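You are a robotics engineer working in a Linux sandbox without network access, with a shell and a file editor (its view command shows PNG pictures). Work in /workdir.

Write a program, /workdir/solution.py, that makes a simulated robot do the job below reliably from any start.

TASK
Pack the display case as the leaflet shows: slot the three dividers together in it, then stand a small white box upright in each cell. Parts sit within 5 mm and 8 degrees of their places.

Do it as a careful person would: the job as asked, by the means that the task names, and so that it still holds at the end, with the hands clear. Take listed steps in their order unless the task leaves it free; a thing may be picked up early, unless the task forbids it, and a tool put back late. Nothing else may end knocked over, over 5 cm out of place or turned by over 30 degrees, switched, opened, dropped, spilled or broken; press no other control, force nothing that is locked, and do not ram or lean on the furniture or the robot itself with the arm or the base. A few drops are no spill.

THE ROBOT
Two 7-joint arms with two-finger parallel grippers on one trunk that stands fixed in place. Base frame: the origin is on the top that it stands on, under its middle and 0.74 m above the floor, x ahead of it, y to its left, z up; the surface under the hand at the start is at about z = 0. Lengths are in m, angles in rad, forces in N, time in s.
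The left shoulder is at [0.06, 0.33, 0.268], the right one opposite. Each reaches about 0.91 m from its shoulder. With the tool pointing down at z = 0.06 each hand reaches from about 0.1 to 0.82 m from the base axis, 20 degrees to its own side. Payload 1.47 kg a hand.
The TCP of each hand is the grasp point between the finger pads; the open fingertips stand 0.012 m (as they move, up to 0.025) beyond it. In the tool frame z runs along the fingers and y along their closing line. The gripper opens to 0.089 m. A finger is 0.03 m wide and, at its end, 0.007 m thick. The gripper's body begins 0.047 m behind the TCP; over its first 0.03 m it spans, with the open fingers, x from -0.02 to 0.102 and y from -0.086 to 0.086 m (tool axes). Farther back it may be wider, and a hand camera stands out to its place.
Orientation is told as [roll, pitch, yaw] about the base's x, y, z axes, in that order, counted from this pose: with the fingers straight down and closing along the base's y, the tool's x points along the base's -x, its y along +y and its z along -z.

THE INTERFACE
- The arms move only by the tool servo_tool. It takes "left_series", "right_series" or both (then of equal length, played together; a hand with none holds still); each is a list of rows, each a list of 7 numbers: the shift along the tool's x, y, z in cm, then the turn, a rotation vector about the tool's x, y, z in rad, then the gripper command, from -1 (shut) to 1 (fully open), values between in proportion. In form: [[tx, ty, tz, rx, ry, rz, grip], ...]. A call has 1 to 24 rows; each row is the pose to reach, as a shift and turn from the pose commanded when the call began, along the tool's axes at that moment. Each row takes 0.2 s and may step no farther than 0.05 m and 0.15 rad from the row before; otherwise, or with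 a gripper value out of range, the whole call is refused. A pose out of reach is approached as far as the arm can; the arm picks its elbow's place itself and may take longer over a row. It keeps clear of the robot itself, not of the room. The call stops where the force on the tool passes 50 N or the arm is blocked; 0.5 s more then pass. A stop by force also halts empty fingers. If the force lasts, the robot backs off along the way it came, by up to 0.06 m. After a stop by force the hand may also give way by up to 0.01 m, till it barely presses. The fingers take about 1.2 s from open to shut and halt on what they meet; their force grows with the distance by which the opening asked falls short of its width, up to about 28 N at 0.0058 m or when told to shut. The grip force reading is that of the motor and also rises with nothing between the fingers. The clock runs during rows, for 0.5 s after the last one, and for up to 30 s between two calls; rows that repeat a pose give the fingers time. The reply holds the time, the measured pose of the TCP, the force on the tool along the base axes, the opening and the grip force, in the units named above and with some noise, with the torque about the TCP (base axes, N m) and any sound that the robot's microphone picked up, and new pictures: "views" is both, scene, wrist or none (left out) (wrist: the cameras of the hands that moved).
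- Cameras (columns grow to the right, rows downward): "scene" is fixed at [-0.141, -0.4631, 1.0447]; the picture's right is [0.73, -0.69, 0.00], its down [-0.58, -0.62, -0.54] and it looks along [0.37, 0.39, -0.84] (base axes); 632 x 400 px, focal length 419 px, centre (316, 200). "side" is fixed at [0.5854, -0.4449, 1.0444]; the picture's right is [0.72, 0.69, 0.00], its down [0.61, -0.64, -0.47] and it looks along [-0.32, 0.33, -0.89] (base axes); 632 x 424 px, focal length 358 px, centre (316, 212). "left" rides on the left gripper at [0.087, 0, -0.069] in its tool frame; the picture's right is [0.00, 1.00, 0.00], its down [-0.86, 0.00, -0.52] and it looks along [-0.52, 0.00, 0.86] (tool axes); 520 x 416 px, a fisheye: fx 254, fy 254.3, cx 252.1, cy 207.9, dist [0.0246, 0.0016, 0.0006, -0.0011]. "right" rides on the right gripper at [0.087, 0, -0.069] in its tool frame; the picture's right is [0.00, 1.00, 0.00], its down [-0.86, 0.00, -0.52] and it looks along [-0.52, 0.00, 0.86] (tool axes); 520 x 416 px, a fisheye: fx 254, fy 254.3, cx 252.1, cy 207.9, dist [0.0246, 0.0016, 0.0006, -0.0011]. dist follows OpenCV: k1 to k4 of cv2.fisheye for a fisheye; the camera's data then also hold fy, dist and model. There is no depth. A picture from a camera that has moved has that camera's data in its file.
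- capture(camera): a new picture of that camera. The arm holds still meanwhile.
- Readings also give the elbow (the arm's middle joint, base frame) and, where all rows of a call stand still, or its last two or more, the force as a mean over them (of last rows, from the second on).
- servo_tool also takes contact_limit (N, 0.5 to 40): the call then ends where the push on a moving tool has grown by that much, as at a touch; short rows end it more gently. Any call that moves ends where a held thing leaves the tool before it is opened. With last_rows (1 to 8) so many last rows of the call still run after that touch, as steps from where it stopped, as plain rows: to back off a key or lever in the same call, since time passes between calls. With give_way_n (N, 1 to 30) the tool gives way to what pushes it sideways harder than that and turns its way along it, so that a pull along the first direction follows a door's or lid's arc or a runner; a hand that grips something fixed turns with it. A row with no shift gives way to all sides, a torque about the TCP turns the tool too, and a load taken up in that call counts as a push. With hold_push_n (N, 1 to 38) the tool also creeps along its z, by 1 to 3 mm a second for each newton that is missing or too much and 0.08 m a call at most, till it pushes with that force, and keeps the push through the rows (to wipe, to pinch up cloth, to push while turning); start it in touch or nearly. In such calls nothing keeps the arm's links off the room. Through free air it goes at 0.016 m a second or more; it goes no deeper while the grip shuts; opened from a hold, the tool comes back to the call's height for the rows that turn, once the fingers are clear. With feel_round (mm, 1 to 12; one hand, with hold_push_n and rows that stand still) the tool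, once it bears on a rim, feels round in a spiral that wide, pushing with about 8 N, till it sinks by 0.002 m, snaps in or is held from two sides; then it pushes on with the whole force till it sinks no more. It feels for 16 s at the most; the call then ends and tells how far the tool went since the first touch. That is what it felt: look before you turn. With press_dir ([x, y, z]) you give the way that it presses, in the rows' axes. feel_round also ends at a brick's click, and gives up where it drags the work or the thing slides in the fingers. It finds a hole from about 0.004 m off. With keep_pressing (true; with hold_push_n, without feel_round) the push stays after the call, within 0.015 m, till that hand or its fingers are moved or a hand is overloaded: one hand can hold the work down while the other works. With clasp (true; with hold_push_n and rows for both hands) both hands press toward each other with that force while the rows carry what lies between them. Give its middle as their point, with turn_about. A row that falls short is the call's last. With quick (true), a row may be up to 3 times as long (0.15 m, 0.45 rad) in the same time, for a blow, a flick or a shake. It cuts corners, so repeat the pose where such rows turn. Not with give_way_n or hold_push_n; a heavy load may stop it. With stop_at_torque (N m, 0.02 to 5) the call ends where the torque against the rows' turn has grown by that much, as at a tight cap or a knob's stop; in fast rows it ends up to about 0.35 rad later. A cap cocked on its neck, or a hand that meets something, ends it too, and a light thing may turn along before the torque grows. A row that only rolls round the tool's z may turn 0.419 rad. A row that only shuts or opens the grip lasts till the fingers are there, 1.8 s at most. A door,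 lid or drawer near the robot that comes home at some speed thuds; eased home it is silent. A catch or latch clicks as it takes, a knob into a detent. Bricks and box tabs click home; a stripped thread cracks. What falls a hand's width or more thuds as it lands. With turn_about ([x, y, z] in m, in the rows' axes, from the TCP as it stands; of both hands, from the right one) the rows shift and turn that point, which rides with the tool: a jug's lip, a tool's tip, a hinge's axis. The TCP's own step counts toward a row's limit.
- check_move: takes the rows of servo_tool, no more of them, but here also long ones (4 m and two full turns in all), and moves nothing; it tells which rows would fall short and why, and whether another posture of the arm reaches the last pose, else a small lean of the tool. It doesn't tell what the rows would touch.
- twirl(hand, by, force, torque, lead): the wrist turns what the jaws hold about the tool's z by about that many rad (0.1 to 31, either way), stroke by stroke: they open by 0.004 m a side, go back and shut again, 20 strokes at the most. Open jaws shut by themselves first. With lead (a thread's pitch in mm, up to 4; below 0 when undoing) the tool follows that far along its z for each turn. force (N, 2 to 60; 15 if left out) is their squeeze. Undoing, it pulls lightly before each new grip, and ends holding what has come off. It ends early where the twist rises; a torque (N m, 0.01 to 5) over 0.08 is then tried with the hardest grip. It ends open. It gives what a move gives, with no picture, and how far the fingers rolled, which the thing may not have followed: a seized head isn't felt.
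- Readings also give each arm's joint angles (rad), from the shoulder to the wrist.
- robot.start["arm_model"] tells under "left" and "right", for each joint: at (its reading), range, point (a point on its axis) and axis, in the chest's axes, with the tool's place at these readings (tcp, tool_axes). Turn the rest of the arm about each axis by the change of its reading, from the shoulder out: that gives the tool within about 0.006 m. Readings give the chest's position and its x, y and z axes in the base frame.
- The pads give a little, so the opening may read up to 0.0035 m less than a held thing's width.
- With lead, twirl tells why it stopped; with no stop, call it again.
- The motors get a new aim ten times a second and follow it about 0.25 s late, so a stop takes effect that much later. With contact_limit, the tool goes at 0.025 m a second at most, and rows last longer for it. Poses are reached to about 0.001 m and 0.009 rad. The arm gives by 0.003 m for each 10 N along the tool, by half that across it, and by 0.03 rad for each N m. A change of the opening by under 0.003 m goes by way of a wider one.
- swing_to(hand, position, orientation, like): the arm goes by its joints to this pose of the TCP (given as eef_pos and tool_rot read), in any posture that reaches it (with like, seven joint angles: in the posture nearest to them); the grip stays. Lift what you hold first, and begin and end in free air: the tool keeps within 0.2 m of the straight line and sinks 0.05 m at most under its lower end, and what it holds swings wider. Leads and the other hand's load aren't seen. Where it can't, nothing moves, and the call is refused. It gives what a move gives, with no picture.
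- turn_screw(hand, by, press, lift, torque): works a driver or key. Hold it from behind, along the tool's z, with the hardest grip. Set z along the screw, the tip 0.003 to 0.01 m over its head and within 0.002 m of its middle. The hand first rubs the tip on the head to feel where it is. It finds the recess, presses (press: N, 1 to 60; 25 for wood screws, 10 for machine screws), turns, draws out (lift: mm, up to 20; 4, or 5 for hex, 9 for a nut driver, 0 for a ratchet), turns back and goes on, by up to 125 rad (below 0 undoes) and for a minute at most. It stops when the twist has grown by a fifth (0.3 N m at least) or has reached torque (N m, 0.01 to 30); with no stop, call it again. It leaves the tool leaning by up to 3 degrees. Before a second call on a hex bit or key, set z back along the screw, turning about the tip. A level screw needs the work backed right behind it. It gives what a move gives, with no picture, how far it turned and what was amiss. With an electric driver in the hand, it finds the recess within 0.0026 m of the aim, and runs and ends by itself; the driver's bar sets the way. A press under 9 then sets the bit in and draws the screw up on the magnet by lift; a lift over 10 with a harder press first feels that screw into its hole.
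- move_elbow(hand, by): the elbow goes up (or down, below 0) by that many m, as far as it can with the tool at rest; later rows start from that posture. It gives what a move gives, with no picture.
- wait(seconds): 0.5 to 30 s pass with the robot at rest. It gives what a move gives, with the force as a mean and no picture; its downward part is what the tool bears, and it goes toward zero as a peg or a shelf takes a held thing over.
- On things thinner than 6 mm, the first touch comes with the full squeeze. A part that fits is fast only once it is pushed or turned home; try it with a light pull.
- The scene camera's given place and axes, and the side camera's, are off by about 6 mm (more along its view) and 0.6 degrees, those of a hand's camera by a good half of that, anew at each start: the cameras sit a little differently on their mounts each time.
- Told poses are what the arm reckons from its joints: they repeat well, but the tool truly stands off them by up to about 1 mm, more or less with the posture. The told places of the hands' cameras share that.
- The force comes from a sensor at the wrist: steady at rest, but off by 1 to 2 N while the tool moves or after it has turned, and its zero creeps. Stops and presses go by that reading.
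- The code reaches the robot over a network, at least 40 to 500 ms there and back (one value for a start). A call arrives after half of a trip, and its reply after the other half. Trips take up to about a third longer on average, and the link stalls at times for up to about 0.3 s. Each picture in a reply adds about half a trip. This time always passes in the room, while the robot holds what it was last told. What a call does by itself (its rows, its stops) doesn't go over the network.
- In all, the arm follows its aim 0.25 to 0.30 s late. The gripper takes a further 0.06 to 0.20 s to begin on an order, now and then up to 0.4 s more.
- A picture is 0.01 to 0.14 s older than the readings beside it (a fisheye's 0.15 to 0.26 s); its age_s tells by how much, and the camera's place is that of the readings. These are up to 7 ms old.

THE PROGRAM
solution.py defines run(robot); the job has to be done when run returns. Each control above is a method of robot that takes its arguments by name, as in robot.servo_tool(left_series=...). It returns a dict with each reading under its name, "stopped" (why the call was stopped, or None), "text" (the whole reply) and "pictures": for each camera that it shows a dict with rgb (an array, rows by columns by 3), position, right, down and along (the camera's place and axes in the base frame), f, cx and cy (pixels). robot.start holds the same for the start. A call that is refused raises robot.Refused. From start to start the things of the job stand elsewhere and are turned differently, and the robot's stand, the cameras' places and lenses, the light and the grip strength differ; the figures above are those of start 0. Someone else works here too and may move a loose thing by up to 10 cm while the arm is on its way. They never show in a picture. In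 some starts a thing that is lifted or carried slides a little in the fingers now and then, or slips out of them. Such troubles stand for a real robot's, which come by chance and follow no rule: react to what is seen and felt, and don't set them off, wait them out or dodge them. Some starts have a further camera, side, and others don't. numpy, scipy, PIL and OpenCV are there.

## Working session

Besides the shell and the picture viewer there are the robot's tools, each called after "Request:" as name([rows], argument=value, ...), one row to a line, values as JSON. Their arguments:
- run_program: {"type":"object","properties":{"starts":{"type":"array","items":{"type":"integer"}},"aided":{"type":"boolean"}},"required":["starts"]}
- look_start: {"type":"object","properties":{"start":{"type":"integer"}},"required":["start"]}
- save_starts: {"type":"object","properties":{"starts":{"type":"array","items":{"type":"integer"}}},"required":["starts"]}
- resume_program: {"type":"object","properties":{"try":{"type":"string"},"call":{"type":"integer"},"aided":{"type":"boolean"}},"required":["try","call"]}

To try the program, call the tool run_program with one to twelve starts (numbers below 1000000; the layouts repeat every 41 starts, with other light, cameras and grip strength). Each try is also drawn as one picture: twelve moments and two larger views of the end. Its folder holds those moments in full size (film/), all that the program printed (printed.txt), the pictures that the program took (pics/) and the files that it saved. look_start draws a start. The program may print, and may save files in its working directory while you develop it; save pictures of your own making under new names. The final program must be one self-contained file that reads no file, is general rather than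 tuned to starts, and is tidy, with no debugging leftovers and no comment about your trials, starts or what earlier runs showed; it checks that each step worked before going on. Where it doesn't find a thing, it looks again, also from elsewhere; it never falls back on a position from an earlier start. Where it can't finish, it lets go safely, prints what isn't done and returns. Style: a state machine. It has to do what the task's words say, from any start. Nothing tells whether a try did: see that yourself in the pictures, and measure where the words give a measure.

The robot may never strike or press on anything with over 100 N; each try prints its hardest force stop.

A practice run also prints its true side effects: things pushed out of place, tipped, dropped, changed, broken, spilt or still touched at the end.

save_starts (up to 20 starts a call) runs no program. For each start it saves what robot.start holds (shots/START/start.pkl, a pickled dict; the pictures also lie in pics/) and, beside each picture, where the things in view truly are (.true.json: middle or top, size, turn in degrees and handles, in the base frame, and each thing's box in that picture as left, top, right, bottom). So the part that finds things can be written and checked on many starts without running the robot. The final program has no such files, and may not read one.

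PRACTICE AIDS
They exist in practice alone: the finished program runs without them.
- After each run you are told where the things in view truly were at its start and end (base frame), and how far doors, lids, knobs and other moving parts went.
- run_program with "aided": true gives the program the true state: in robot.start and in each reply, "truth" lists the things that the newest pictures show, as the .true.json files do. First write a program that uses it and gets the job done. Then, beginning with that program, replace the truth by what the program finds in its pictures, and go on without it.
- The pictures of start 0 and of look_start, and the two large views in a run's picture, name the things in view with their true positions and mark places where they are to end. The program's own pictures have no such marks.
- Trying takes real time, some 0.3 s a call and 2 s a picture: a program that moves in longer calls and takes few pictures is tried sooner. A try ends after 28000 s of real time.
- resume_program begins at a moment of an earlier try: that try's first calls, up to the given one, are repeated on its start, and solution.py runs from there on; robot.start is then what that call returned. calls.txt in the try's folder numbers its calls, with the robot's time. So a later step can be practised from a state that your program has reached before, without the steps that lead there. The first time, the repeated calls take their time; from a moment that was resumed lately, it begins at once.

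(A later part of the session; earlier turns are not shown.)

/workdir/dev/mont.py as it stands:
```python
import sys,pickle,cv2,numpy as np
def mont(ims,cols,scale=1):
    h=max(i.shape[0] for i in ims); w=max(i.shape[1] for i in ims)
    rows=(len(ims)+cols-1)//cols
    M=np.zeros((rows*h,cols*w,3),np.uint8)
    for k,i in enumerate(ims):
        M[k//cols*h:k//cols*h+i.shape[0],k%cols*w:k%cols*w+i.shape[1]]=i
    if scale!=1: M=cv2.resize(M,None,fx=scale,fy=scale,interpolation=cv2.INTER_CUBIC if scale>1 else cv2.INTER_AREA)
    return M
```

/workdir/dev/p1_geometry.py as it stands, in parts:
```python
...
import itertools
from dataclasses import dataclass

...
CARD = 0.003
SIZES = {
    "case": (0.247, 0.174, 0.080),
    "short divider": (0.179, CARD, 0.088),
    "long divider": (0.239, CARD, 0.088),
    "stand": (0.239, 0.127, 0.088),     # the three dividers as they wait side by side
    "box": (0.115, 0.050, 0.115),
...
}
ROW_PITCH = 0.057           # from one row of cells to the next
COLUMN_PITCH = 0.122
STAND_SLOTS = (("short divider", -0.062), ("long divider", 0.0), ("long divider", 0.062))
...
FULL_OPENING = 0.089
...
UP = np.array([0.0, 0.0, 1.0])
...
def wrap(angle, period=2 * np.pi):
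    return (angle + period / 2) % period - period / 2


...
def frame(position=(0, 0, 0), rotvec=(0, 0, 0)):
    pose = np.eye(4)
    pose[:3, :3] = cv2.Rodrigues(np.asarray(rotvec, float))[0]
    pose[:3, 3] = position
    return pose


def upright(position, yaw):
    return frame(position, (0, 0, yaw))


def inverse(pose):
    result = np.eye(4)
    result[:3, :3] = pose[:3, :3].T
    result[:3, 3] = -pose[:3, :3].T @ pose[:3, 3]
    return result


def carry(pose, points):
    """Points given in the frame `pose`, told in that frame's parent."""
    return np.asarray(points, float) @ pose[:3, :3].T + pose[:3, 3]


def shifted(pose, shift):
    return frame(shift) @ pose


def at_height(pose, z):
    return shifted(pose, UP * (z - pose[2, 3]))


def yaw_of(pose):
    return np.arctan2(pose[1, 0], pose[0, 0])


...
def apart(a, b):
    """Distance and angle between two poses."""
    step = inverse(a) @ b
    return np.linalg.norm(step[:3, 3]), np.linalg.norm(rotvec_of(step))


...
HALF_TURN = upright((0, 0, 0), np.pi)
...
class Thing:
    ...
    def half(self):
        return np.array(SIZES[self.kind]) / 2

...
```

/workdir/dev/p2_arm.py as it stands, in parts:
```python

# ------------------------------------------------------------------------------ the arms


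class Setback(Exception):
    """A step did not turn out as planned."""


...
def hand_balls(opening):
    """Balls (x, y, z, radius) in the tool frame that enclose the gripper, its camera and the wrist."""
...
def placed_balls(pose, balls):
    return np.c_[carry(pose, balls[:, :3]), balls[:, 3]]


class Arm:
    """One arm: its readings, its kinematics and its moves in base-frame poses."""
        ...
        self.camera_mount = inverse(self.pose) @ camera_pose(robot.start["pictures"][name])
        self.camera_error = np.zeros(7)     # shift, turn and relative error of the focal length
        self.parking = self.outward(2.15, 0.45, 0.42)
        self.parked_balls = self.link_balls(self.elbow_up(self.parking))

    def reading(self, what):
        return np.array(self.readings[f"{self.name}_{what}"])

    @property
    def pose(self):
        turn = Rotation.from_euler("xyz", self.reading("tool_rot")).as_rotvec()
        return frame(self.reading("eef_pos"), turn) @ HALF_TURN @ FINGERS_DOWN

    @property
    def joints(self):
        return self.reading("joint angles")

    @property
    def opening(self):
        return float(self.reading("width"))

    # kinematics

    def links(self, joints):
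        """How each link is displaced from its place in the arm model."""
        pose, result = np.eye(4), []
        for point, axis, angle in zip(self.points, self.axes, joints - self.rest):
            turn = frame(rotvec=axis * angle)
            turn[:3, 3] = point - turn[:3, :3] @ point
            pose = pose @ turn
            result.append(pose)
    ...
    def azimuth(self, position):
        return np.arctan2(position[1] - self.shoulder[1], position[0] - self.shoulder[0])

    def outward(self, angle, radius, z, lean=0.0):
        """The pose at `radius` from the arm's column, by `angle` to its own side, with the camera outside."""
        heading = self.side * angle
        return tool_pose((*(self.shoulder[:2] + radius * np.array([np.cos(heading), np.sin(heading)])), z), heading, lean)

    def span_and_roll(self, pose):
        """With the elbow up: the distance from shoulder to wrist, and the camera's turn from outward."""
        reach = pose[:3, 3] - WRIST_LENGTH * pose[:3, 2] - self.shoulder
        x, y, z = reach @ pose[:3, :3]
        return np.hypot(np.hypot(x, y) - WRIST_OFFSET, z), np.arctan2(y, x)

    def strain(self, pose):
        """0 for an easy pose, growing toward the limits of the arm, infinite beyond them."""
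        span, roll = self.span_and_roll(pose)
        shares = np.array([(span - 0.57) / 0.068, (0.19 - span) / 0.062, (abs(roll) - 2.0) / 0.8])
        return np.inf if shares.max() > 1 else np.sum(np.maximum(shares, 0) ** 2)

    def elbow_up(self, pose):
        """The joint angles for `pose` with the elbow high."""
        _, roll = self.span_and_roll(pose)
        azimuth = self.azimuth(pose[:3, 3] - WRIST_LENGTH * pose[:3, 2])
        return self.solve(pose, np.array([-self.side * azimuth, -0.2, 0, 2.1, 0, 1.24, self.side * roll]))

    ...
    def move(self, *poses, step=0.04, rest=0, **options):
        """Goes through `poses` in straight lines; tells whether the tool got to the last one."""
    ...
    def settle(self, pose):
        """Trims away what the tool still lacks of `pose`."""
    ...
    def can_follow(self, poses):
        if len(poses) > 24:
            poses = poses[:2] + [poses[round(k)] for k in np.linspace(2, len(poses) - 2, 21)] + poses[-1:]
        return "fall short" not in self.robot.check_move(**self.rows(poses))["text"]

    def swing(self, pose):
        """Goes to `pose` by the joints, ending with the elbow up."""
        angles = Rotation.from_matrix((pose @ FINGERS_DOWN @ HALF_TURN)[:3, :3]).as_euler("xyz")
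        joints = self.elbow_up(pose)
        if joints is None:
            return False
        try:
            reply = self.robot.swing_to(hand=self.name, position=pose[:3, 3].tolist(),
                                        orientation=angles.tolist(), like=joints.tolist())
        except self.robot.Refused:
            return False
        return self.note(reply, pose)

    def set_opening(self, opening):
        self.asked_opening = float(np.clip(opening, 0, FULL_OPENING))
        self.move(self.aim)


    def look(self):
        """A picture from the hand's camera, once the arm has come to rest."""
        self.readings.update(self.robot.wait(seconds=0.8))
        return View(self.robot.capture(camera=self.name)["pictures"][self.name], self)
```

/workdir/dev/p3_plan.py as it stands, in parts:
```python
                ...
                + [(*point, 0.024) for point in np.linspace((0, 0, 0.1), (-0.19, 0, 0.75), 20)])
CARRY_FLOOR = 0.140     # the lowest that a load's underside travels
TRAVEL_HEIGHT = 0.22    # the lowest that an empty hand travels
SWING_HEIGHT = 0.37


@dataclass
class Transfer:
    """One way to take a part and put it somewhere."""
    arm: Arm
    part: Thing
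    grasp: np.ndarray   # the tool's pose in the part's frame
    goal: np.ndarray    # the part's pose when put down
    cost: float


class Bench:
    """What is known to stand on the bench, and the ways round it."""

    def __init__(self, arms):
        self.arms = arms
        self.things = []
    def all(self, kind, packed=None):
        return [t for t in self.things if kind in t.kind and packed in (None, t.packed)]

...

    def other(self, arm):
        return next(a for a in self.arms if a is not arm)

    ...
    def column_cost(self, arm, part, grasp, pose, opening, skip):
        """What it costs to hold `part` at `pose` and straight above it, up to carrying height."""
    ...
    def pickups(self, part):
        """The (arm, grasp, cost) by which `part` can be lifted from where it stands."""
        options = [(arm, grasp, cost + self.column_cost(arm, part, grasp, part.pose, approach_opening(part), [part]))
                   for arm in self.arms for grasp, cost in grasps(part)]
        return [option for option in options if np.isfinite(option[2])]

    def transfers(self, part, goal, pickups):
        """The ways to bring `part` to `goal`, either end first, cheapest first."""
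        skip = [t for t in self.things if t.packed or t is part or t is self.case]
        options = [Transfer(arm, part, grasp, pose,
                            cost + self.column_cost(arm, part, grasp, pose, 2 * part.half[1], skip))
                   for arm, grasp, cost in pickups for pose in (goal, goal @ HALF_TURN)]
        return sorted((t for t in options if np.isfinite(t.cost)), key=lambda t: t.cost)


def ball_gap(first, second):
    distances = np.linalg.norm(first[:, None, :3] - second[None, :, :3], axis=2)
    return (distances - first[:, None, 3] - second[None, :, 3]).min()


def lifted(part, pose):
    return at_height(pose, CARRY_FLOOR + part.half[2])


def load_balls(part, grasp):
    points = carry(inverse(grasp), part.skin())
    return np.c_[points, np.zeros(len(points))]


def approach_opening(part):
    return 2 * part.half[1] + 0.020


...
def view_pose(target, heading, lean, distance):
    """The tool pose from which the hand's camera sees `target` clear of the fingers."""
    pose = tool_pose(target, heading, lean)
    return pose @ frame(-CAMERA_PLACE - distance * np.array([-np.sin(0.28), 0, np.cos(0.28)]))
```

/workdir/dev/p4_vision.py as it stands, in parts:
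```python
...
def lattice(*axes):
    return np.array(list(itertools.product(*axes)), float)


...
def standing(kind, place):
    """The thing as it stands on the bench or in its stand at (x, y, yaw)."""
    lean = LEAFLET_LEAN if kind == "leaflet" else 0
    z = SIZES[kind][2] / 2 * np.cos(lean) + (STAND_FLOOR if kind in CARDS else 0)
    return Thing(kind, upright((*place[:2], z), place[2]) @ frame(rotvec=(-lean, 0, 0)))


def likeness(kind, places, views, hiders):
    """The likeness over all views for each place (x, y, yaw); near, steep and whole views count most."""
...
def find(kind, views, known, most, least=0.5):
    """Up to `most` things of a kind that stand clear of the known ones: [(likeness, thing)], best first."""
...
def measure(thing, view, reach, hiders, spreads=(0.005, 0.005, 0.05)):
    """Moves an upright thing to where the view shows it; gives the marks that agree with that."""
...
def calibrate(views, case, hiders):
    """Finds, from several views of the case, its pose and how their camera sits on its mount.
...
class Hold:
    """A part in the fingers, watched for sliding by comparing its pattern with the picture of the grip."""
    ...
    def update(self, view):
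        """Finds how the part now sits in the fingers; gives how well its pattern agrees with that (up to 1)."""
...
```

```bash
cd /workdir/dev; cat > p5_job.py <<'E'


# ------------------------------------------------------------------------------ the job

SURVEYS = ([(angle, 0.36, 0.42, 0.3) for angle in (1.1, 0.45, -0.2, -0.85)],
           [(angle, 0.27, 0.44, 0.1) for angle in (1.5, 0.7, -0.1, -0.9)],
           [(angle, 0.42, 0.46, 0.5) for angle in (0.9, 0.4, -0.1, -0.6)])
# Turn of the hand, its lean, the camera's distance, and the point of the case that it looks at.
CALIBRATION_VIEWS = ((-1.9, 0, 0.20, (0, 0)), (-0.9, 0.4, 0.25, (0.04, 0)), (0, 0, 0.19, (-0.04, 0)),
                     (0.9, -0.15, 0.30, (0, 0)), (1.9, 0.15, 0.21, (0, 0)))
# Where to aim, along and across, when a part has not gone in.
SECOND_AIMS = 0.0012 * np.array([(0, 0), (0, 0), (0, 1), (0, -1), (1, 0), (-1, 0), (1, 1), (-1, -1)])
MOST_SETBACKS = 25


@dataclass(eq=False)
class Place:
    """Where a part belongs; `pose` is in the frame of the case, whose y points away from the robot."""
    name: str
    kind: str
    pose: np.ndarray
    part: Thing = None


def packing_order():
    def place(name, kind, x=0.0, y=0.0, yaw=0.0):
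        return Place(name, kind, upright((x, y, CARD + (SIZES[kind][2] - SIZES["case"][2]) / 2), yaw))

    rows = {"far": ROW_PITCH, "near": -ROW_PITCH, "middle": 0}
    columns = {"left": -COLUMN_PITCH / 2, "right": COLUMN_PITCH / 2}
    return ([place("the short divider", "short divider", yaw=np.pi / 2)]
            + [place(f"the {row} long divider", "long divider", y=rows[row] / 2) for row in ("far", "near")]
            + [place(f"the {row} {column} box", "box", columns[column], rows[row]) for row in rows for column in columns])


class Job:
    """The state machine. Each state is a method that does one step, checks it and returns the next state."""

    def __init__(self, robot):
        readings = dict(robot.start)
        self.robot = robot
        self.arms = [Arm(robot, name, readings) for name in ("right", "left")]
        self.bench = Bench(self.arms)
        self.places = packing_order()
        self.views = []
        self.surveys = self.setbacks = 0
        self.calibrated = False
        self.stand = None
        self.barred = set()     # transfers that the arms turned out unable to make
        self.arm = self.arms[0]
        self.place = self.transfer = self.hold = self.goal = None
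        self.misses = 0

    def run(self):
        state = self.raise_hands
        while state:
            try:
                state = state()
            except (Setback, self.robot.Refused) as setback:
                print(f"Setback: {setback}")
                self.setbacks += 1
                state = self.recover if self.setbacks < MOST_SETBACKS else self.finish

    @property
    def part(self):
        return self.transfer.part

    # states: getting to know the bench

    def raise_hands(self):
        for arm in self.arms:
            arm.move(at_height(arm.aim, max(SWING_HEIGHT + 0.01, arm.aim[2, 3])))
        for arm in sorted(self.arms, key=lambda arm: -abs(arm.pose[1, 3])):
            arm.swing(arm.parking)
        return self.survey

    def survey(self):
        self.views = []
        for arm in self.arms:
            self.use(arm)
            arm.asked_opening = FULL_OPENING
            for viewpoint in SURVEYS[self.surveys % len(SURVEYS)]:
                if self.travel(arm.outward(*viewpoint)):
                    self.views.append(arm.look())
        self.surveys += 1
        return self.find_parts if self.calibrated else self.find_case

    def find_case(self):
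        self.bench.things = [thing for _, thing in find("case", self.views, [], 1)]
        self.bench.things += [thing for _, thing in find("leaflet", self.views, self.bench.things, 1, 0.65)]
        if len(self.bench.things) < 2 and self.surveys < len(SURVEYS):
            return self.survey
        return self.calibrate_cameras if self.bench.case else self.finish

    def calibrate_cameras(self):
        case = self.bench.case
        for arm in self.arms[::-1]:
            self.use(arm)
            for turn, lean, distance, spot in CALIBRATION_VIEWS:
                target = carry(case.pose, (*spot, case.half[2]))
                pose = view_pose(target, arm.azimuth(target) + turn, lean, distance)
                if self.travel(at_height(pose, max(pose[2, 3], TRAVEL_HEIGHT))):
                    self.views.append(arm.look())
            if calibrate([view for view in self.views if view.arm is arm], case, self.bench.things) < 80:
                raise Setback(f"the {arm.name} camera does not show the rim of the case well enough")
        self.calibrated = True
        return self.find_parts

    def find_parts(self):
        self.add_found_parts(self.views)
        if any(self.missing(kind) for kind in PARTS) and self.surveys < len(SURVEYS):
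            return self.survey
        return self.choose

    def search(self):
        """Looks from higher up at where a part was expected, and over the whole bench if that fails."""
        target = self.part.middle
        self.bench.things.remove(self.part)
        self.arm.asked_opening = FULL_OPENING
        views = [self.arm.look() for turn, lean in ((-0.6, 0.3), (0.6, 0.6))
                 if self.travel(view_pose(target, self.arm.azimuth(target) + turn, lean, 0.38))]
        for box in self.bench.all("box", packed=False):
            near = views and np.linalg.norm(box.middle - target) < 0.2
            if near and likeness("box", np.array([(*box.middle[:2], yaw_of(box.pose))]), views, [])[0] < 0.5:
                self.bench.things.remove(box)
        if views:
            self.add_found_parts(views)
        self.surveys = 0
        return self.survey if self.missing(self.part.kind) else self.choose

    # states: fetching a part

    def choose(self):
        """Picks the part and the grasp for the next place, so that the later places can be served as well."""
        places = [place for place in self.places if not place.part]
        if not places:
            return self.inspect
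        self.place = places[0]
        parts = self.bench.all(self.place.kind, packed=False)
        if not parts:
            return self.finish
        pickups = [self.bench.pickups(part) for part in parts]
        options = [[self.cheapest(part, self.bench.case.pose @ place.pose, ways) for part, ways in zip(parts, pickups)]
                   for place in places[:len(parts)]]
        costs = np.array([[option.cost if option else 100 for option in row] for row in options], float)
        costs[0] *= 1.5
        self.transfer = options[0][linear_sum_assignment(costs)[1][0]] or self.relay(parts, pickups)
        if not self.transfer:
            self.barred.clear()
            raise Setback(f"no arm can bring {self.place.name}")
        return self.approach

    def approach(self):
        transfer, part = self.transfer, self.part
        self.use(transfer.arm)
        self.arm.asked_opening = approach_opening(part)
        if self.travel(lifted(part, part.pose) @ transfer.grasp):
            if not self.spot_part(0.012):
                self.setbacks += 1
                print(f"The {part.kind} is not where it was.")
                return self.search if self.setbacks < MOST_SETBACKS else self.finish
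            if self.rehearse():
                return self.grip
        self.barred.add(transfer.key)
        return self.choose

    def grip(self):
        arm, part, grasp = self.arm, self.part, self.transfer.grasp
        if not arm.move(shifted(part.pose @ grasp, 0.05 * UP)) or not self.spot_part(0.005):
            raise Setback(f"the {part.kind} is not under the hand")
        if not arm.move(shifted(part.pose @ grasp, 0.04 * UP), part.pose @ grasp, step=0.005, contact_limit=5):
            self.barred.add(self.transfer.key)
            raise Setback(f"the fingers did not get down round the {part.kind}")
        arm.settle(part.pose @ grasp)
        arm.set_opening(0)
        view = arm.look()
        if not arm.grips(part):
            raise Setback(f"the fingers closed to {1000 * arm.opening:.0f} mm, not on the {part.kind}")
        measure(part, view, 0.004, [], (0.002, 0.002, 0.01))
        self.hold, self.misses = Hold(part, view), 0
        return self.lift

    def lift(self):
        start = self.arm.aim
        self.arm.move(shifted(start, 0.03 * UP), step=0.012)
        self.check_grip()
        self.arm.move(lifted(self.part, self.part.pose) @ self.hold.grasp)
        self.check_hold()
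        return self.bring

    def bring(self):
        if not self.travel(lifted(self.part, self.transfer.goal) @ self.hold.grasp):
            self.check_grip()
            self.barred.add(self.transfer.key)
            raise Setback(f"no way to carry the {self.part.kind}")
        return self.align if self.transfer.packs else self.set_down

    def set_down(self):
        """Stands the held part on the bench or in the stand."""
        self.check_hold()
        end = self.transfer.goal @ self.hold.grasp
        self.arm.move(shifted(end, 0.125 * UP))
        self.arm.settle(shifted(end, 0.125 * UP))
        self.arm.move(shifted(end, -0.003 * UP), step=0.005, contact_limit=5)
        self.part.pose = self.transfer.goal
        self.let_go()
        return self.choose

    # states: packing it

    def align(self):
        """Lines the part up just above its place, by what the camera shows of both."""
        arm = self.arm
        above = max(thing.middle[2] + thing.half[2] for thing in self.bench.packing) + 0.012 + self.part.half[2]
        for _ in range(5):
            view = self.check_hold()
            self.measure_packing(view)
            self.goal = self.free_pose() @ frame((*SECOND_AIMS[self.misses], 0))
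            distance, angle = apart(view.tool @ inverse(self.hold.grasp), at_height(self.goal, above))
            aim = at_height(self.goal, above) @ self.hold.grasp
            if distance < 0.0012 and angle < 0.012:
                break
            arm.move(aim, step=0.015, rest=1)
            arm.settle(aim)
        return self.insert

    def insert(self):
        arm, part = self.arm, self.part
        seat = self.goal @ self.hold.grasp
        start = at_height(seat, arm.aim[2, 3])
        end = shifted(seat, self.last_height(seat) * UP)
        for stage in (start, *(shifted(seat, height * UP) for height in (0.092, 0.05)), end):
            if not arm.move(stage, step=0.003, contact_limit=4):
                break
            if stage is not end:
                arm.settle(stage)
        self.check_hold()
        lacking = (arm.pose @ inverse(self.hold.grasp))[2, 3] - self.goal[2, 3]
        if lacking < (0.04 if part.kind == "box" else 0.012):
            return self.release
        self.misses += 1
        print(f"{self.place.name.capitalize()} stopped {1000 * lacking:.0f} mm short.")
        arm.move(at_height(arm.aim, start[2, 3]), step=0.01)
        if self.misses == len(SECOND_AIMS):
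            raise Setback(f"{self.place.name} does not go in")
        return self.align

    def release(self):
        self.part.pose, self.part.packed, self.place.part = self.goal, True, self.part
        self.let_go()
        return self.verify

    def verify(self):
        view = self.arm.look()
        self.measure_packing(view)
        if not self.sits(self.place, view):
            print(f"{self.place.name.capitalize()} does not look right.")
        return self.choose

    def inspect(self):
        return self.finish

    # states: trouble, and the end

    def recover(self):
        """Frees the hand: a part that it still holds goes back to where it came from."""
        if not self.calibrated:
            return self.survey
        if self.hold and self.arm.grips(self.part) and self.transfer.goal is not self.part.pose:
            self.rise()
            self.transfer = Transfer(self.arm, self.part, self.hold.grasp, self.part.pose, 0, packs=False)
            return self.bring
        self.let_go()
        return self.choose

    def finish(self):
        try:
            self.let_go()
            self.park()
        except (Setback, self.robot.Refused) as setback:
            print(f"Setback: {setback}")
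        undone = [place.name for place in self.places if not place.part]
        print("Not in place: " + ", ".join(undone) + "." if undone else "The case is packed.")

    # moves

    def use(self, arm):
        """One arm works at a time; the other waits behind the bench's edge."""
        if arm is not self.arm:
            self.park()
            self.arm = arm

    def park(self):
        arm = self.arm
        if apart(arm.pose, arm.parking)[0] < 0.02:
            return
        if not arm.may_swing(arm.aim):
            gate = arm.outward(arm.side * arm.azimuth(arm.aim[:3, 3]), 0.33, SWING_HEIGHT + 0.02)
            self.travel(gate @ frame(rotvec=(0, 0, -np.clip(arm.span_and_roll(arm.aim)[1], -1.5, 1.5))))
        if not self.travel(arm.parking):
            raise Setback(f"the {arm.name} arm cannot get out of the way")

    def travel(self, end):
        """Takes the hand, with what it holds, to `end` by a clear way; tells whether it got there."""
        arm = self.arm
        if not np.isfinite(arm.strain(end)):
            return False
        if not self.hold and arm.may_swing(arm.aim) and arm.may_swing(end) and arm.swing(end):
            return True
        path = next(filter(arm.can_follow, self.routes(arm.aim, end, self.hold and self.hold.grasp)), None)
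        if path is None or not arm.move(*path, step=0.048):
            return False
        if not self.hold and np.abs(arm.elbow_up(end) - arm.joints).max() > 0.35:
            arm.swing(end)
        return True

    def routes(self, start, end, grasp):
        """A few clear paths; with a grasp, for the hand with the part in it."""
        arm = self.arm
        if grasp is None:
            routes = self.bench.routes(arm, start, arm.joints, end, max(arm.opening, arm.asked_opening))
        else:
            load = load_balls(self.part, grasp)
            routes = self.bench.routes(arm, start, arm.joints, end, 2 * self.part.half[1], load, [self.part])
        return itertools.islice(routes, 10)

    def rehearse(self):
        """Asks the robot whether it can make the whole transfer, before anything is touched."""
        part, grasp, goal = self.part, self.transfer.grasp, self.transfer.goal
        high = lifted(part, part.pose) @ grasp
        return any(self.arm.can_follow([part.pose @ grasp, high, *path, goal @ grasp])
                   for path in self.routes(high, lifted(part, goal) @ grasp, grasp))

    def rise(self):
        arm = self.arm
        top = lifted(self.part, self.part.pose) @ self.transfer.grasp if self.transfer else arm.aim
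        if arm.aim[2, 3] < top[2, 3] - 0.04:
            arm.move(shifted(arm.aim, 0.035 * UP), step=0.01)
        arm.move(at_height(arm.aim, max(arm.aim[2, 3], top[2, 3])))

    def let_go(self):
        """Lowers a held part till it rests on something, opens the fingers and lifts the hand clear."""
        arm = self.arm
        if self.hold and arm.grips(self.part) and not self.part.packed and arm.aim[2, 3] > TRAVEL_HEIGHT:
            arm.move(at_height(arm.aim, 0.08), step=0.005, contact_limit=4)
        if self.transfer:
            arm.set_opening(max(arm.asked_opening, arm.opening + 0.008, 2 * self.part.half[1] + 0.010))
        self.hold = None
        self.rise()

    def last_height(self, seat):
        """How far above `seat` the way down ends: the fingers do not fit in beside a packed box."""
        fingers = placed_balls(seat, hand_balls(2 * self.part.half[1]))
        beside = [box for box in self.bench.all("box", packed=True) if (box.distance(fingers[:, :3]) < fingers[:, 3]).any()]
        lowest = (fingers[:, 2] - fingers[:, 3]).min()
        return max([box.middle[2] + box.half[2] + 0.001 - lowest for box in beside], default=-0.004)

    # checks and measurements

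    def check_grip(self):
        if not self.arm.grips(self.part):
            raise Setback(f"the {self.part.kind} slipped out of the fingers")

    def check_hold(self):
        """Takes a picture and finds in it how the part sits in the fingers."""
        view = self.arm.look()
        self.check_grip()
        if self.hold.update(view) < 0.5:
            raise Setback(f"the {self.part.kind} has slid too far in the fingers")
        return view

    def spot_part(self, reach):
        """Measures the part from above; tells whether it is there."""
        part = copy.copy(self.part)
        marks = measure(part, self.arm.look(), reach, [thing for thing in self.bench.things if thing is not self.part])
        ends = {mark.along[1] for mark in marks if abs(mark.along[1]) > 0.5}
        if len(marks) < 8 or len(ends) < (2 if part.kind == "box" else 1):
            return False
        self.part.pose = part.pose
        return True

    def measure_packing(self, view):
        """Measures the case and its dividers; what is out of sight is taken to have moved with the case."""
        case, hiders = self.bench.case, list(self.bench.things)
        if self.hold:
            hiders[hiders.index(self.part)] = Thing(self.part.kind, view.tool @ inverse(self.hold.grasp))
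        before = case.pose
        measure(case, view, 0.005, hiders, (0.001, 0.001, 0.005))
        for thing in self.bench.all("", packed=True):
            thing.pose = case.pose @ inverse(before) @ thing.pose
        for divider in self.bench.all("divider", packed=True):
            swivel = 0.03 if divider.kind == "long divider" else 0.003
            measure(divider, view, 0.008, hiders, (1e-5, 0.0004, swivel))

    def free_pose(self):
        """The pose that leaves the part the most play in its place."""
        case, pose = self.bench.case, self.place.pose
        if self.place.kind == "box":
            x, y = pose[:2, 3]
            walls = [(side * (case.half[1] - CARD / 2), 0) for side in (-1, 1)]
            for divider in self.bench.all("long divider", packed=True):
                local = inverse(case.pose) @ divider.pose
                turn = wrap(yaw_of(local), np.pi)
                walls.append((local[1, 3] + turn * x, turn))
            middle, turn = np.mean(sorted(walls, key=lambda wall: abs(wall[0] - y))[:2], axis=0)
            pose = upright((x, middle, pose[2, 3]), turn)
        pose = case.pose @ pose
        return min(pose, pose @ HALF_TURN, key=lambda option: apart(option, self.transfer.goal)[1])

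    def sits(self, place, view):
        marks = measure(place.part, view, 0.005, self.bench.things, (0.002, 0.002, 0.03))
        return len(marks) >= 3

    # bookkeeping

    def missing(self, kind):
        return sum(place.kind == kind for place in self.places) - len(self.bench.all(kind))

    def add_found_parts(self, views):
        things = self.bench.things
        if not self.stand:
            for _, self.stand in find("stand", views, things, 1, 0.45):
                things += [Thing(kind, self.stand.pose @ frame((0, y, 0))) for kind, y in STAND_SLOTS]
        for kind in PARTS:
            if self.missing(kind) and (self.stand or kind == "box"):
                things += [thing for _, thing in find(kind, views, things, self.missing(kind))]

    def cheapest(self, part, goal, pickups):
        return next((t for t in self.bench.transfers(part, goal, pickups) if t.key not in self.barred), None)

    def relay(self, parts, pickups):
        """A transfer that stands a box on a free spot which both arms reach."""
        spots = sorted(lattice(np.arange(0.25, 0.52, 0.03), np.arange(-0.3, 0.31, 0.03), [0.03]),
                       key=lambda spot: np.hypot(spot[0] - 0.35, spot[1]))
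        free = [spot for spot in spots if all(thing.distance(spot) > 0.1 for thing in [*self.bench.things, self.stand])]
        options = [self.cheapest(part, standing("box", (*spot[:2], yaw)).pose, ways)
                   for part, ways in zip(parts, pickups) if part.kind == "box" for spot in free[:2] for yaw in (0, np.pi / 2)]
        best = min(filter(None, options), key=lambda option: option.cost, default=None)
        return best and replace(best, packs=False)


def run(robot):
    Job(robot).run()
E
python - <<'E'
s=open('p1_geometry.py').read()
s=s.replace("from dataclasses import dataclass","from dataclasses import dataclass, replace").replace('ROW_PITCH = ','PARTS = ("long divider", "short divider", "box")\nROW_PITCH = ')
open('p1_geometry.py','w').write(s)
s=open('p2_arm.py').read()
s=s.replace('''    # kinematics
''','''    def grips(self, part):
        thickness = 2 * part.half[1]
        return max(0.001, thickness - 0.0045) < self.opening < thickness + 0.002

    # kinematics
''')
s=s.replace('''    def swing(self, pose):''','''    def may_swing(self, pose):
        """Whether the pose is high and near enough for a swing, whose way is not known exactly."""
        return pose[2, 3] > SWING_HEIGHT and np.linalg.norm(pose[:2, 3] - self.shoulder[:2]) < 0.46

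    def swing(self, pose):''')
s=s.replace('''class Setback''','''SWING_HEIGHT = 0.37


class Setback''').replace("the arms\n\n\nSWING","the arms\n\nSWING")
open('p2_arm.py','w').write(s)
s=open('p3_plan.py').read()
s=s.replace("SWING_HEIGHT = 0.37\n","").replace("TRAVEL_HEIGHT = 0.22 ","TRAVEL_HEIGHT = 0.19 ").replace("CARRY_FLOOR = 0.140","CARRY_FLOOR = 0.145")
s=s.replace('''    cost: float
''','''    cost: float
    packs: bool = True  # False if the part is only stood elsewhere

    @property
    def key(self):
        ends = [pose @ self.grasp for pose in (self.part.pose, self.goal)]
        return self.arm, self.part, *self.grasp.round(3).flat, *np.round(ends[1][:2, 0]), *np.round(self.goal[:2, 3] / 0.05)
''')
s=s.replace('''        ends = [pose @ self.grasp for pose in (self.part.pose, self.goal)]
        return self.arm, self.part, *self.grasp.round(3).flat, *np.round(ends[1][:2, 0]), *np.round(self.goal[:2, 3] / 0.05)
''','''        return self.arm, self.part, *self.grasp.round(3).flat, *self.goal[:2, 0].round()
''')
s=s.replace('''    def other(self, arm):''','''    @property
    def packing(self):
        """The case and what is in it."""
        return [thing for thing in self.things if thing.packed or thing is self.case]

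    def other(self, arm):''')
s=s.replace("skip = [t for t in self.things if t.packed or t is part or t is self.case]","skip = [part, *self.packing]")
a=s.index('    def transfers(');b=s.index('def ball_gap')
s=s[:a]+'''    def cheapest_transfer(self, part, goal, pickups, barred):
        """The cheapest way to bring `part` to `goal`, either end first, or None."""
        best, least = None, np.inf
        for (arm, grasp, cost), pose in itertools.product(pickups, (goal, goal @ HALF_TURN)):
            option = Transfer(arm, part, grasp, pose, cost)
            if cost < least and option.key not in barred:
                option.cost += self.column_cost(arm, part, grasp, pose, 2 * part.half[1], [part, *self.packing])
                if option.cost < least:
                    best, least = option, option.cost
        return best


'''+s[b:]
s=s.replace("return [option for option in options if np.isfinite(option[2])]","return sorted((option for option in options if np.isfinite(option[2])), key=lambda option: option[2])")
s=s.replace('by which `part` can be lifted from where it stands."""','by which `part` can be lifted from where it stands, cheapest first."""')
open('p3_plan.py','w').write(s)
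s=open('p5_job.py').read()
s=s.replace("return next((t for t in self.bench.transfers(part, goal, pickups) if t.key not in self.barred), None)","return self.bench.cheapest_transfer(part, goal, pickups, self.barred)")
s=s.replace('''        self.let_go()
        return self.verify''','''        self.barred.clear()
        self.let_go()
        return self.verify''')
open('p5_job.py','w').write(s)
E
cat > spy.py <<'E'


# ---- development only
import pickle,time,traceback
np.set_printoptions(precision=1,suppress=True,linewidth=220)
LOG=[];OUT=[];CUR={'tag':''};_print=print
def say(*a): OUT.append(' '.join(str(x) for x in a))
def print(*a): say('>>>',*a);_print(*a)
def _things(T):
    out=[]
    for t in T or []:
        k={'display case':'case','small white box':'box'}.get(t['name'],t['name'])
        if k in SIZES: out.append(Thing(k,upright(t['centre'],np.radians(t['yaw']))));out[-1].tilt=t['tilt']
    return out
class Spy:
    def __init__(s,r): s.r=r;s.start=r.start;s.Refused=r.Refused
    def __getattr__(s,n):
        def call(**k):
            try: r=getattr(s.r,n)(**k)
            except s.Refused as e: say('   refused',n,str(e)[:150]);raise
            if r.get('truth'): CUR['truth']=r['truth']
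            if n=='check_move':
                if 'short' in r['text']: say('   check:',r['text'][:30],r['text'].partition('(')[2][:90])
            elif n=='capture':
                J=CUR['job'];a=[a for a in J.arms if a.name==k['camera']][0];p=dict(r['pictures'][a.name]);p['png']=cv2.imencode('.png',p.pop('rgb'))[1]
                LOG.append(dict(tag=CUR['tag'],name=a.name,pic=p,truth=r.get('truth'),mount=a.camera_mount,cal=a.camera_error,things=[(t.kind,t.pose,t.packed) for t in J.bench.things],part=J.transfer and (J.part.kind,J.part.pose),grasp=J.hold and J.hold.grasp,rd={k:v for k,v in a.readings.items() if k not in('pictures','truth','text','arm_model')}))
            else:
                h=k.get('hand') or('left' if 'left_series' in k else 'right')
                if r.get('stopped'): say('   stop',r['stopped'][11:75],np.array(r[h+'_eef_pos'])*1e3,'F',r[h+'_force'],'M',r[h+'_moment'])
            if r.get('heard'): say('   HEARD',r['heard'])
            return r
        return call
_update=Hold.update
def _u(s,v):
    a=_update(s,v);sl=np.r_[s.slide[:3]*1e3,np.degrees(s.slide[3:])]
    if a<.75 or np.abs(sl-getattr(s,'last',0)).max()>1.2: say(f'   hold #{len(LOG)-1} {a:.2f}',sl)
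    s.last=sl;return a
Hold.update=_u
def _near(kind,p):
    c=[t for t in _things(CUR.get('truth')) if t.kind==kind]
    return min(c,key=lambda t:np.linalg.norm(t.middle-p)) if c else None
def _rel(a,b): d=inverse(a)@b;return np.r_[d[:3,3]*1e3,np.degrees(wrap(yaw_of(d),np.pi))]
def _wrap(name):
    f=getattr(Job,name)
    def g(J):
        CUR['tag']=name;t0=time.time();r=f(J);a=J.arm;pre=f"{a.readings['clock']:.0f} #{len(LOG)-1} {name}"
        if name=='calibrate_cameras': say(pre,*[np.r_[b.camera_error[:3]*1e3,np.degrees(b.camera_error[3:6])*10,b.camera_error[6]*1e3] for b in J.arms],J.bench.case.middle*1e3,round(np.degrees(yaw_of(J.bench.case.pose)),2))
        if name in('find_parts','search'): say(pre,[(t.kind[:2],*(t.middle[:2]*1e3).round().astype(int).tolist()) for t in J.bench.things if not t.packed])
        if name=='choose' and r==J.approach: t=J.transfer;say(pre,J.place.name,t.arm.name,f'cost {t.cost:.1f} lean {np.arcsin(t.grasp[2,0]):.1f} off {t.grasp[0,3]*1e3:.0f}',t.part.middle[:2]*1e3,'' if t.packs else 'RELAY')
        if name=='verify':
            C=J.bench.case;t=_near(J.part.kind,J.part.middle);c=_near('case',C.middle)
            say('  ',pre,'seen',_rel(C.pose@J.place.pose,J.part.pose),*(('true',_rel(c.pose@J.place.pose,t.pose),t.tilt) if t and c else ()),'div',*[_rel(C.pose@p.pose,p.part.pose)[1::2] for p in J.places[:3] if p.part])
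        return r
    setattr(Job,name,g)
for _n in 'raise_hands survey find_case calibrate_cameras find_parts search choose approach grip lift bring set_down align insert release verify inspect recover finish press straighten'.split():
    if hasattr(Job,_n): _wrap(_n)
def run(robot):
    t0=time.time()
    try:
        CUR['job']=J=Job(Spy(robot));J.run()
    except Exception: say(traceback.format_exc());raise
    finally:
        say('real s',round(time.time()-t0),'cpu',round(time.process_time()));pickle.dump(LOG,open('log.pkl','wb'));open('out.txt','w').write('\n'.join(OUT)+'\n')
E
cat > build.sh <<'E'
cd /workdir/dev; cat p1_geometry.py p2_arm.py p3_plan.py p4_vision.py p5_job.py $1 > ../solution.py; python -m py_compile ../solution.py && wc -l ../solution.py
E
cat > logs.py <<'E'
import pickle,numpy as np,cv2
from mont import mont
def log(s,run='010'):
    L=pickle.load(open(f'/workdir/runs/{run}_start{s}/log.pkl','rb'))
    for l in L:
        if 'png' in l['pic']: l['pic']['rgb']=cv2.imdecode(l['pic'].pop('png'),1)
    return L
def bgr(p): return np.ascontiguousarray(p['rgb'][...,::-1])
E
sh build.sh spy.py; df -h /workdir | tail -1; du -sh ../runs
```

```text
1546 ../solution.py
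/dev/vda        252G  2.1G   80G   3% /
480M	../runs
```

Request:
run_program(starts=[18,2], aided=true)

```text
start 18: the program ran to its end; ended at 1015 s after 651 calls; force stops 0; side effects: none; picture: runs/012_start18/film.png
truly, at the start (base frame, m): short divider middle [0.155, 0.122, 0.052], turned -127.0 degrees; long divider middle [0.205, 0.085, 0.052], turned -127.0 degrees; long divider middle [0.254, 0.048, 0.052], turned -127.0 degrees; small white box middle [0.07, -0.553, 0.058], turned -54.0 degrees; small white box middle [0.305, -0.639, 0.058], turned -97.0 degrees; small white box middle [0.31, -0.482, 0.058], turned -39.0 degrees; small white box middle [0.445, -0.626, 0.058], turned -6.0 degrees; small white box middle [0.454, -0.495, 0.058], turned -59.0 degrees; small white box middle [0.431, -0.722, 0.058], turned -172.0 degrees; leaflet middle [0.613, -0.119, 0.133], turned -96.0 degrees; divider stand middle [0.205, 0.085, 0.015], turned -127.0 degrees; display case middle [0.285, -0.25, 0.04], turned -90.0 degrees
truly, at the end (base frame, m): short divider middle [0.285, -0.251, 0.047], turned -180.0 degrees; long divider middle [0.313, -0.25, 0.047], turned -90.0 degrees; long divider middle [0.257, -0.251, 0.047], turned 89.0 degrees; small white box middle [0.286, -0.189, 0.061], turned 90.0 degrees; small white box middle [0.285, -0.311, 0.061], turned -90.0 degrees; small white box middle [0.228, -0.311, 0.061], turned -91.0 degrees; small white box middle [0.341, -0.311, 0.061], turned -90.0 degrees; small white box middle [0.341, -0.189, 0.061], turned 90.0 degrees; small white box middle [0.229, -0.19, 0.061], turned -90.0 degrees
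Setback: the box is not under the hand
Setback: the box is not under the hand
Setback: the box is not under the hand
The case is packed.

start 2: the program ran to its end; ended at 1069 s after 690 calls; force stops 0; side effects: none; picture: runs/012_start2/film.png
truly, at the start (base frame, m): short divider middle [0.327, 0.539, 0.052], turned -114.0 degrees; long divider middle [0.383, 0.513, 0.052], turned -114.0 degrees; long divider middle [0.44, 0.488, 0.052], turned -114.0 degrees; small white box middle [0.087, 0.115, 0.058], turned -51.0 degrees; small white box middle [0.226, -0.155, 0.058], turned 176.0 degrees; small white box middle [0.398, 0.031, 0.058], turned 172.0 degrees; small white box middle [0.329, -0.273, 0.058], turned 89.0 degrees; small white box middle [0.563, -0.069, 0.058], turned 172.0 degrees; small white box middle [0.455, -0.221, 0.058], turned 83.0 degrees; leaflet middle [0.621, 0.199, 0.133], turned -91.0 degrees; divider stand middle [0.383, 0.513, 0.015], turned -114.0 degrees; display case middle [0.285, 0.25, 0.04], turned -90.0 degrees
truly, at the end (base frame, m): short divider middle [0.287, 0.251, 0.047], turned -180.0 degrees; long divider middle [0.315, 0.251, 0.047], turned -90.0 degrees; long divider middle [0.258, 0.251, 0.047], turned 89.0 degrees; small white box middle [0.287, 0.312, 0.061], turned -90.0 degrees; small white box middle [0.232, 0.311, 0.061], turned 90.0 degrees; small white box middle [0.343, 0.312, 0.061], turned 90.0 degrees; small white box middle [0.344, 0.191, 0.061], turned 89.0 degrees; small white box middle [0.23, 0.191, 0.061], turned -91.0 degrees; small white box middle [0.287, 0.19, 0.061], turned 89.0 degrees
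The box is not where it was.
The middle right box stopped 89 mm short.
The middle right box stopped 87 mm short.
The middle right box stopped 89 mm short.
The middle right box stopped 89 mm short.
The case is packed.
```

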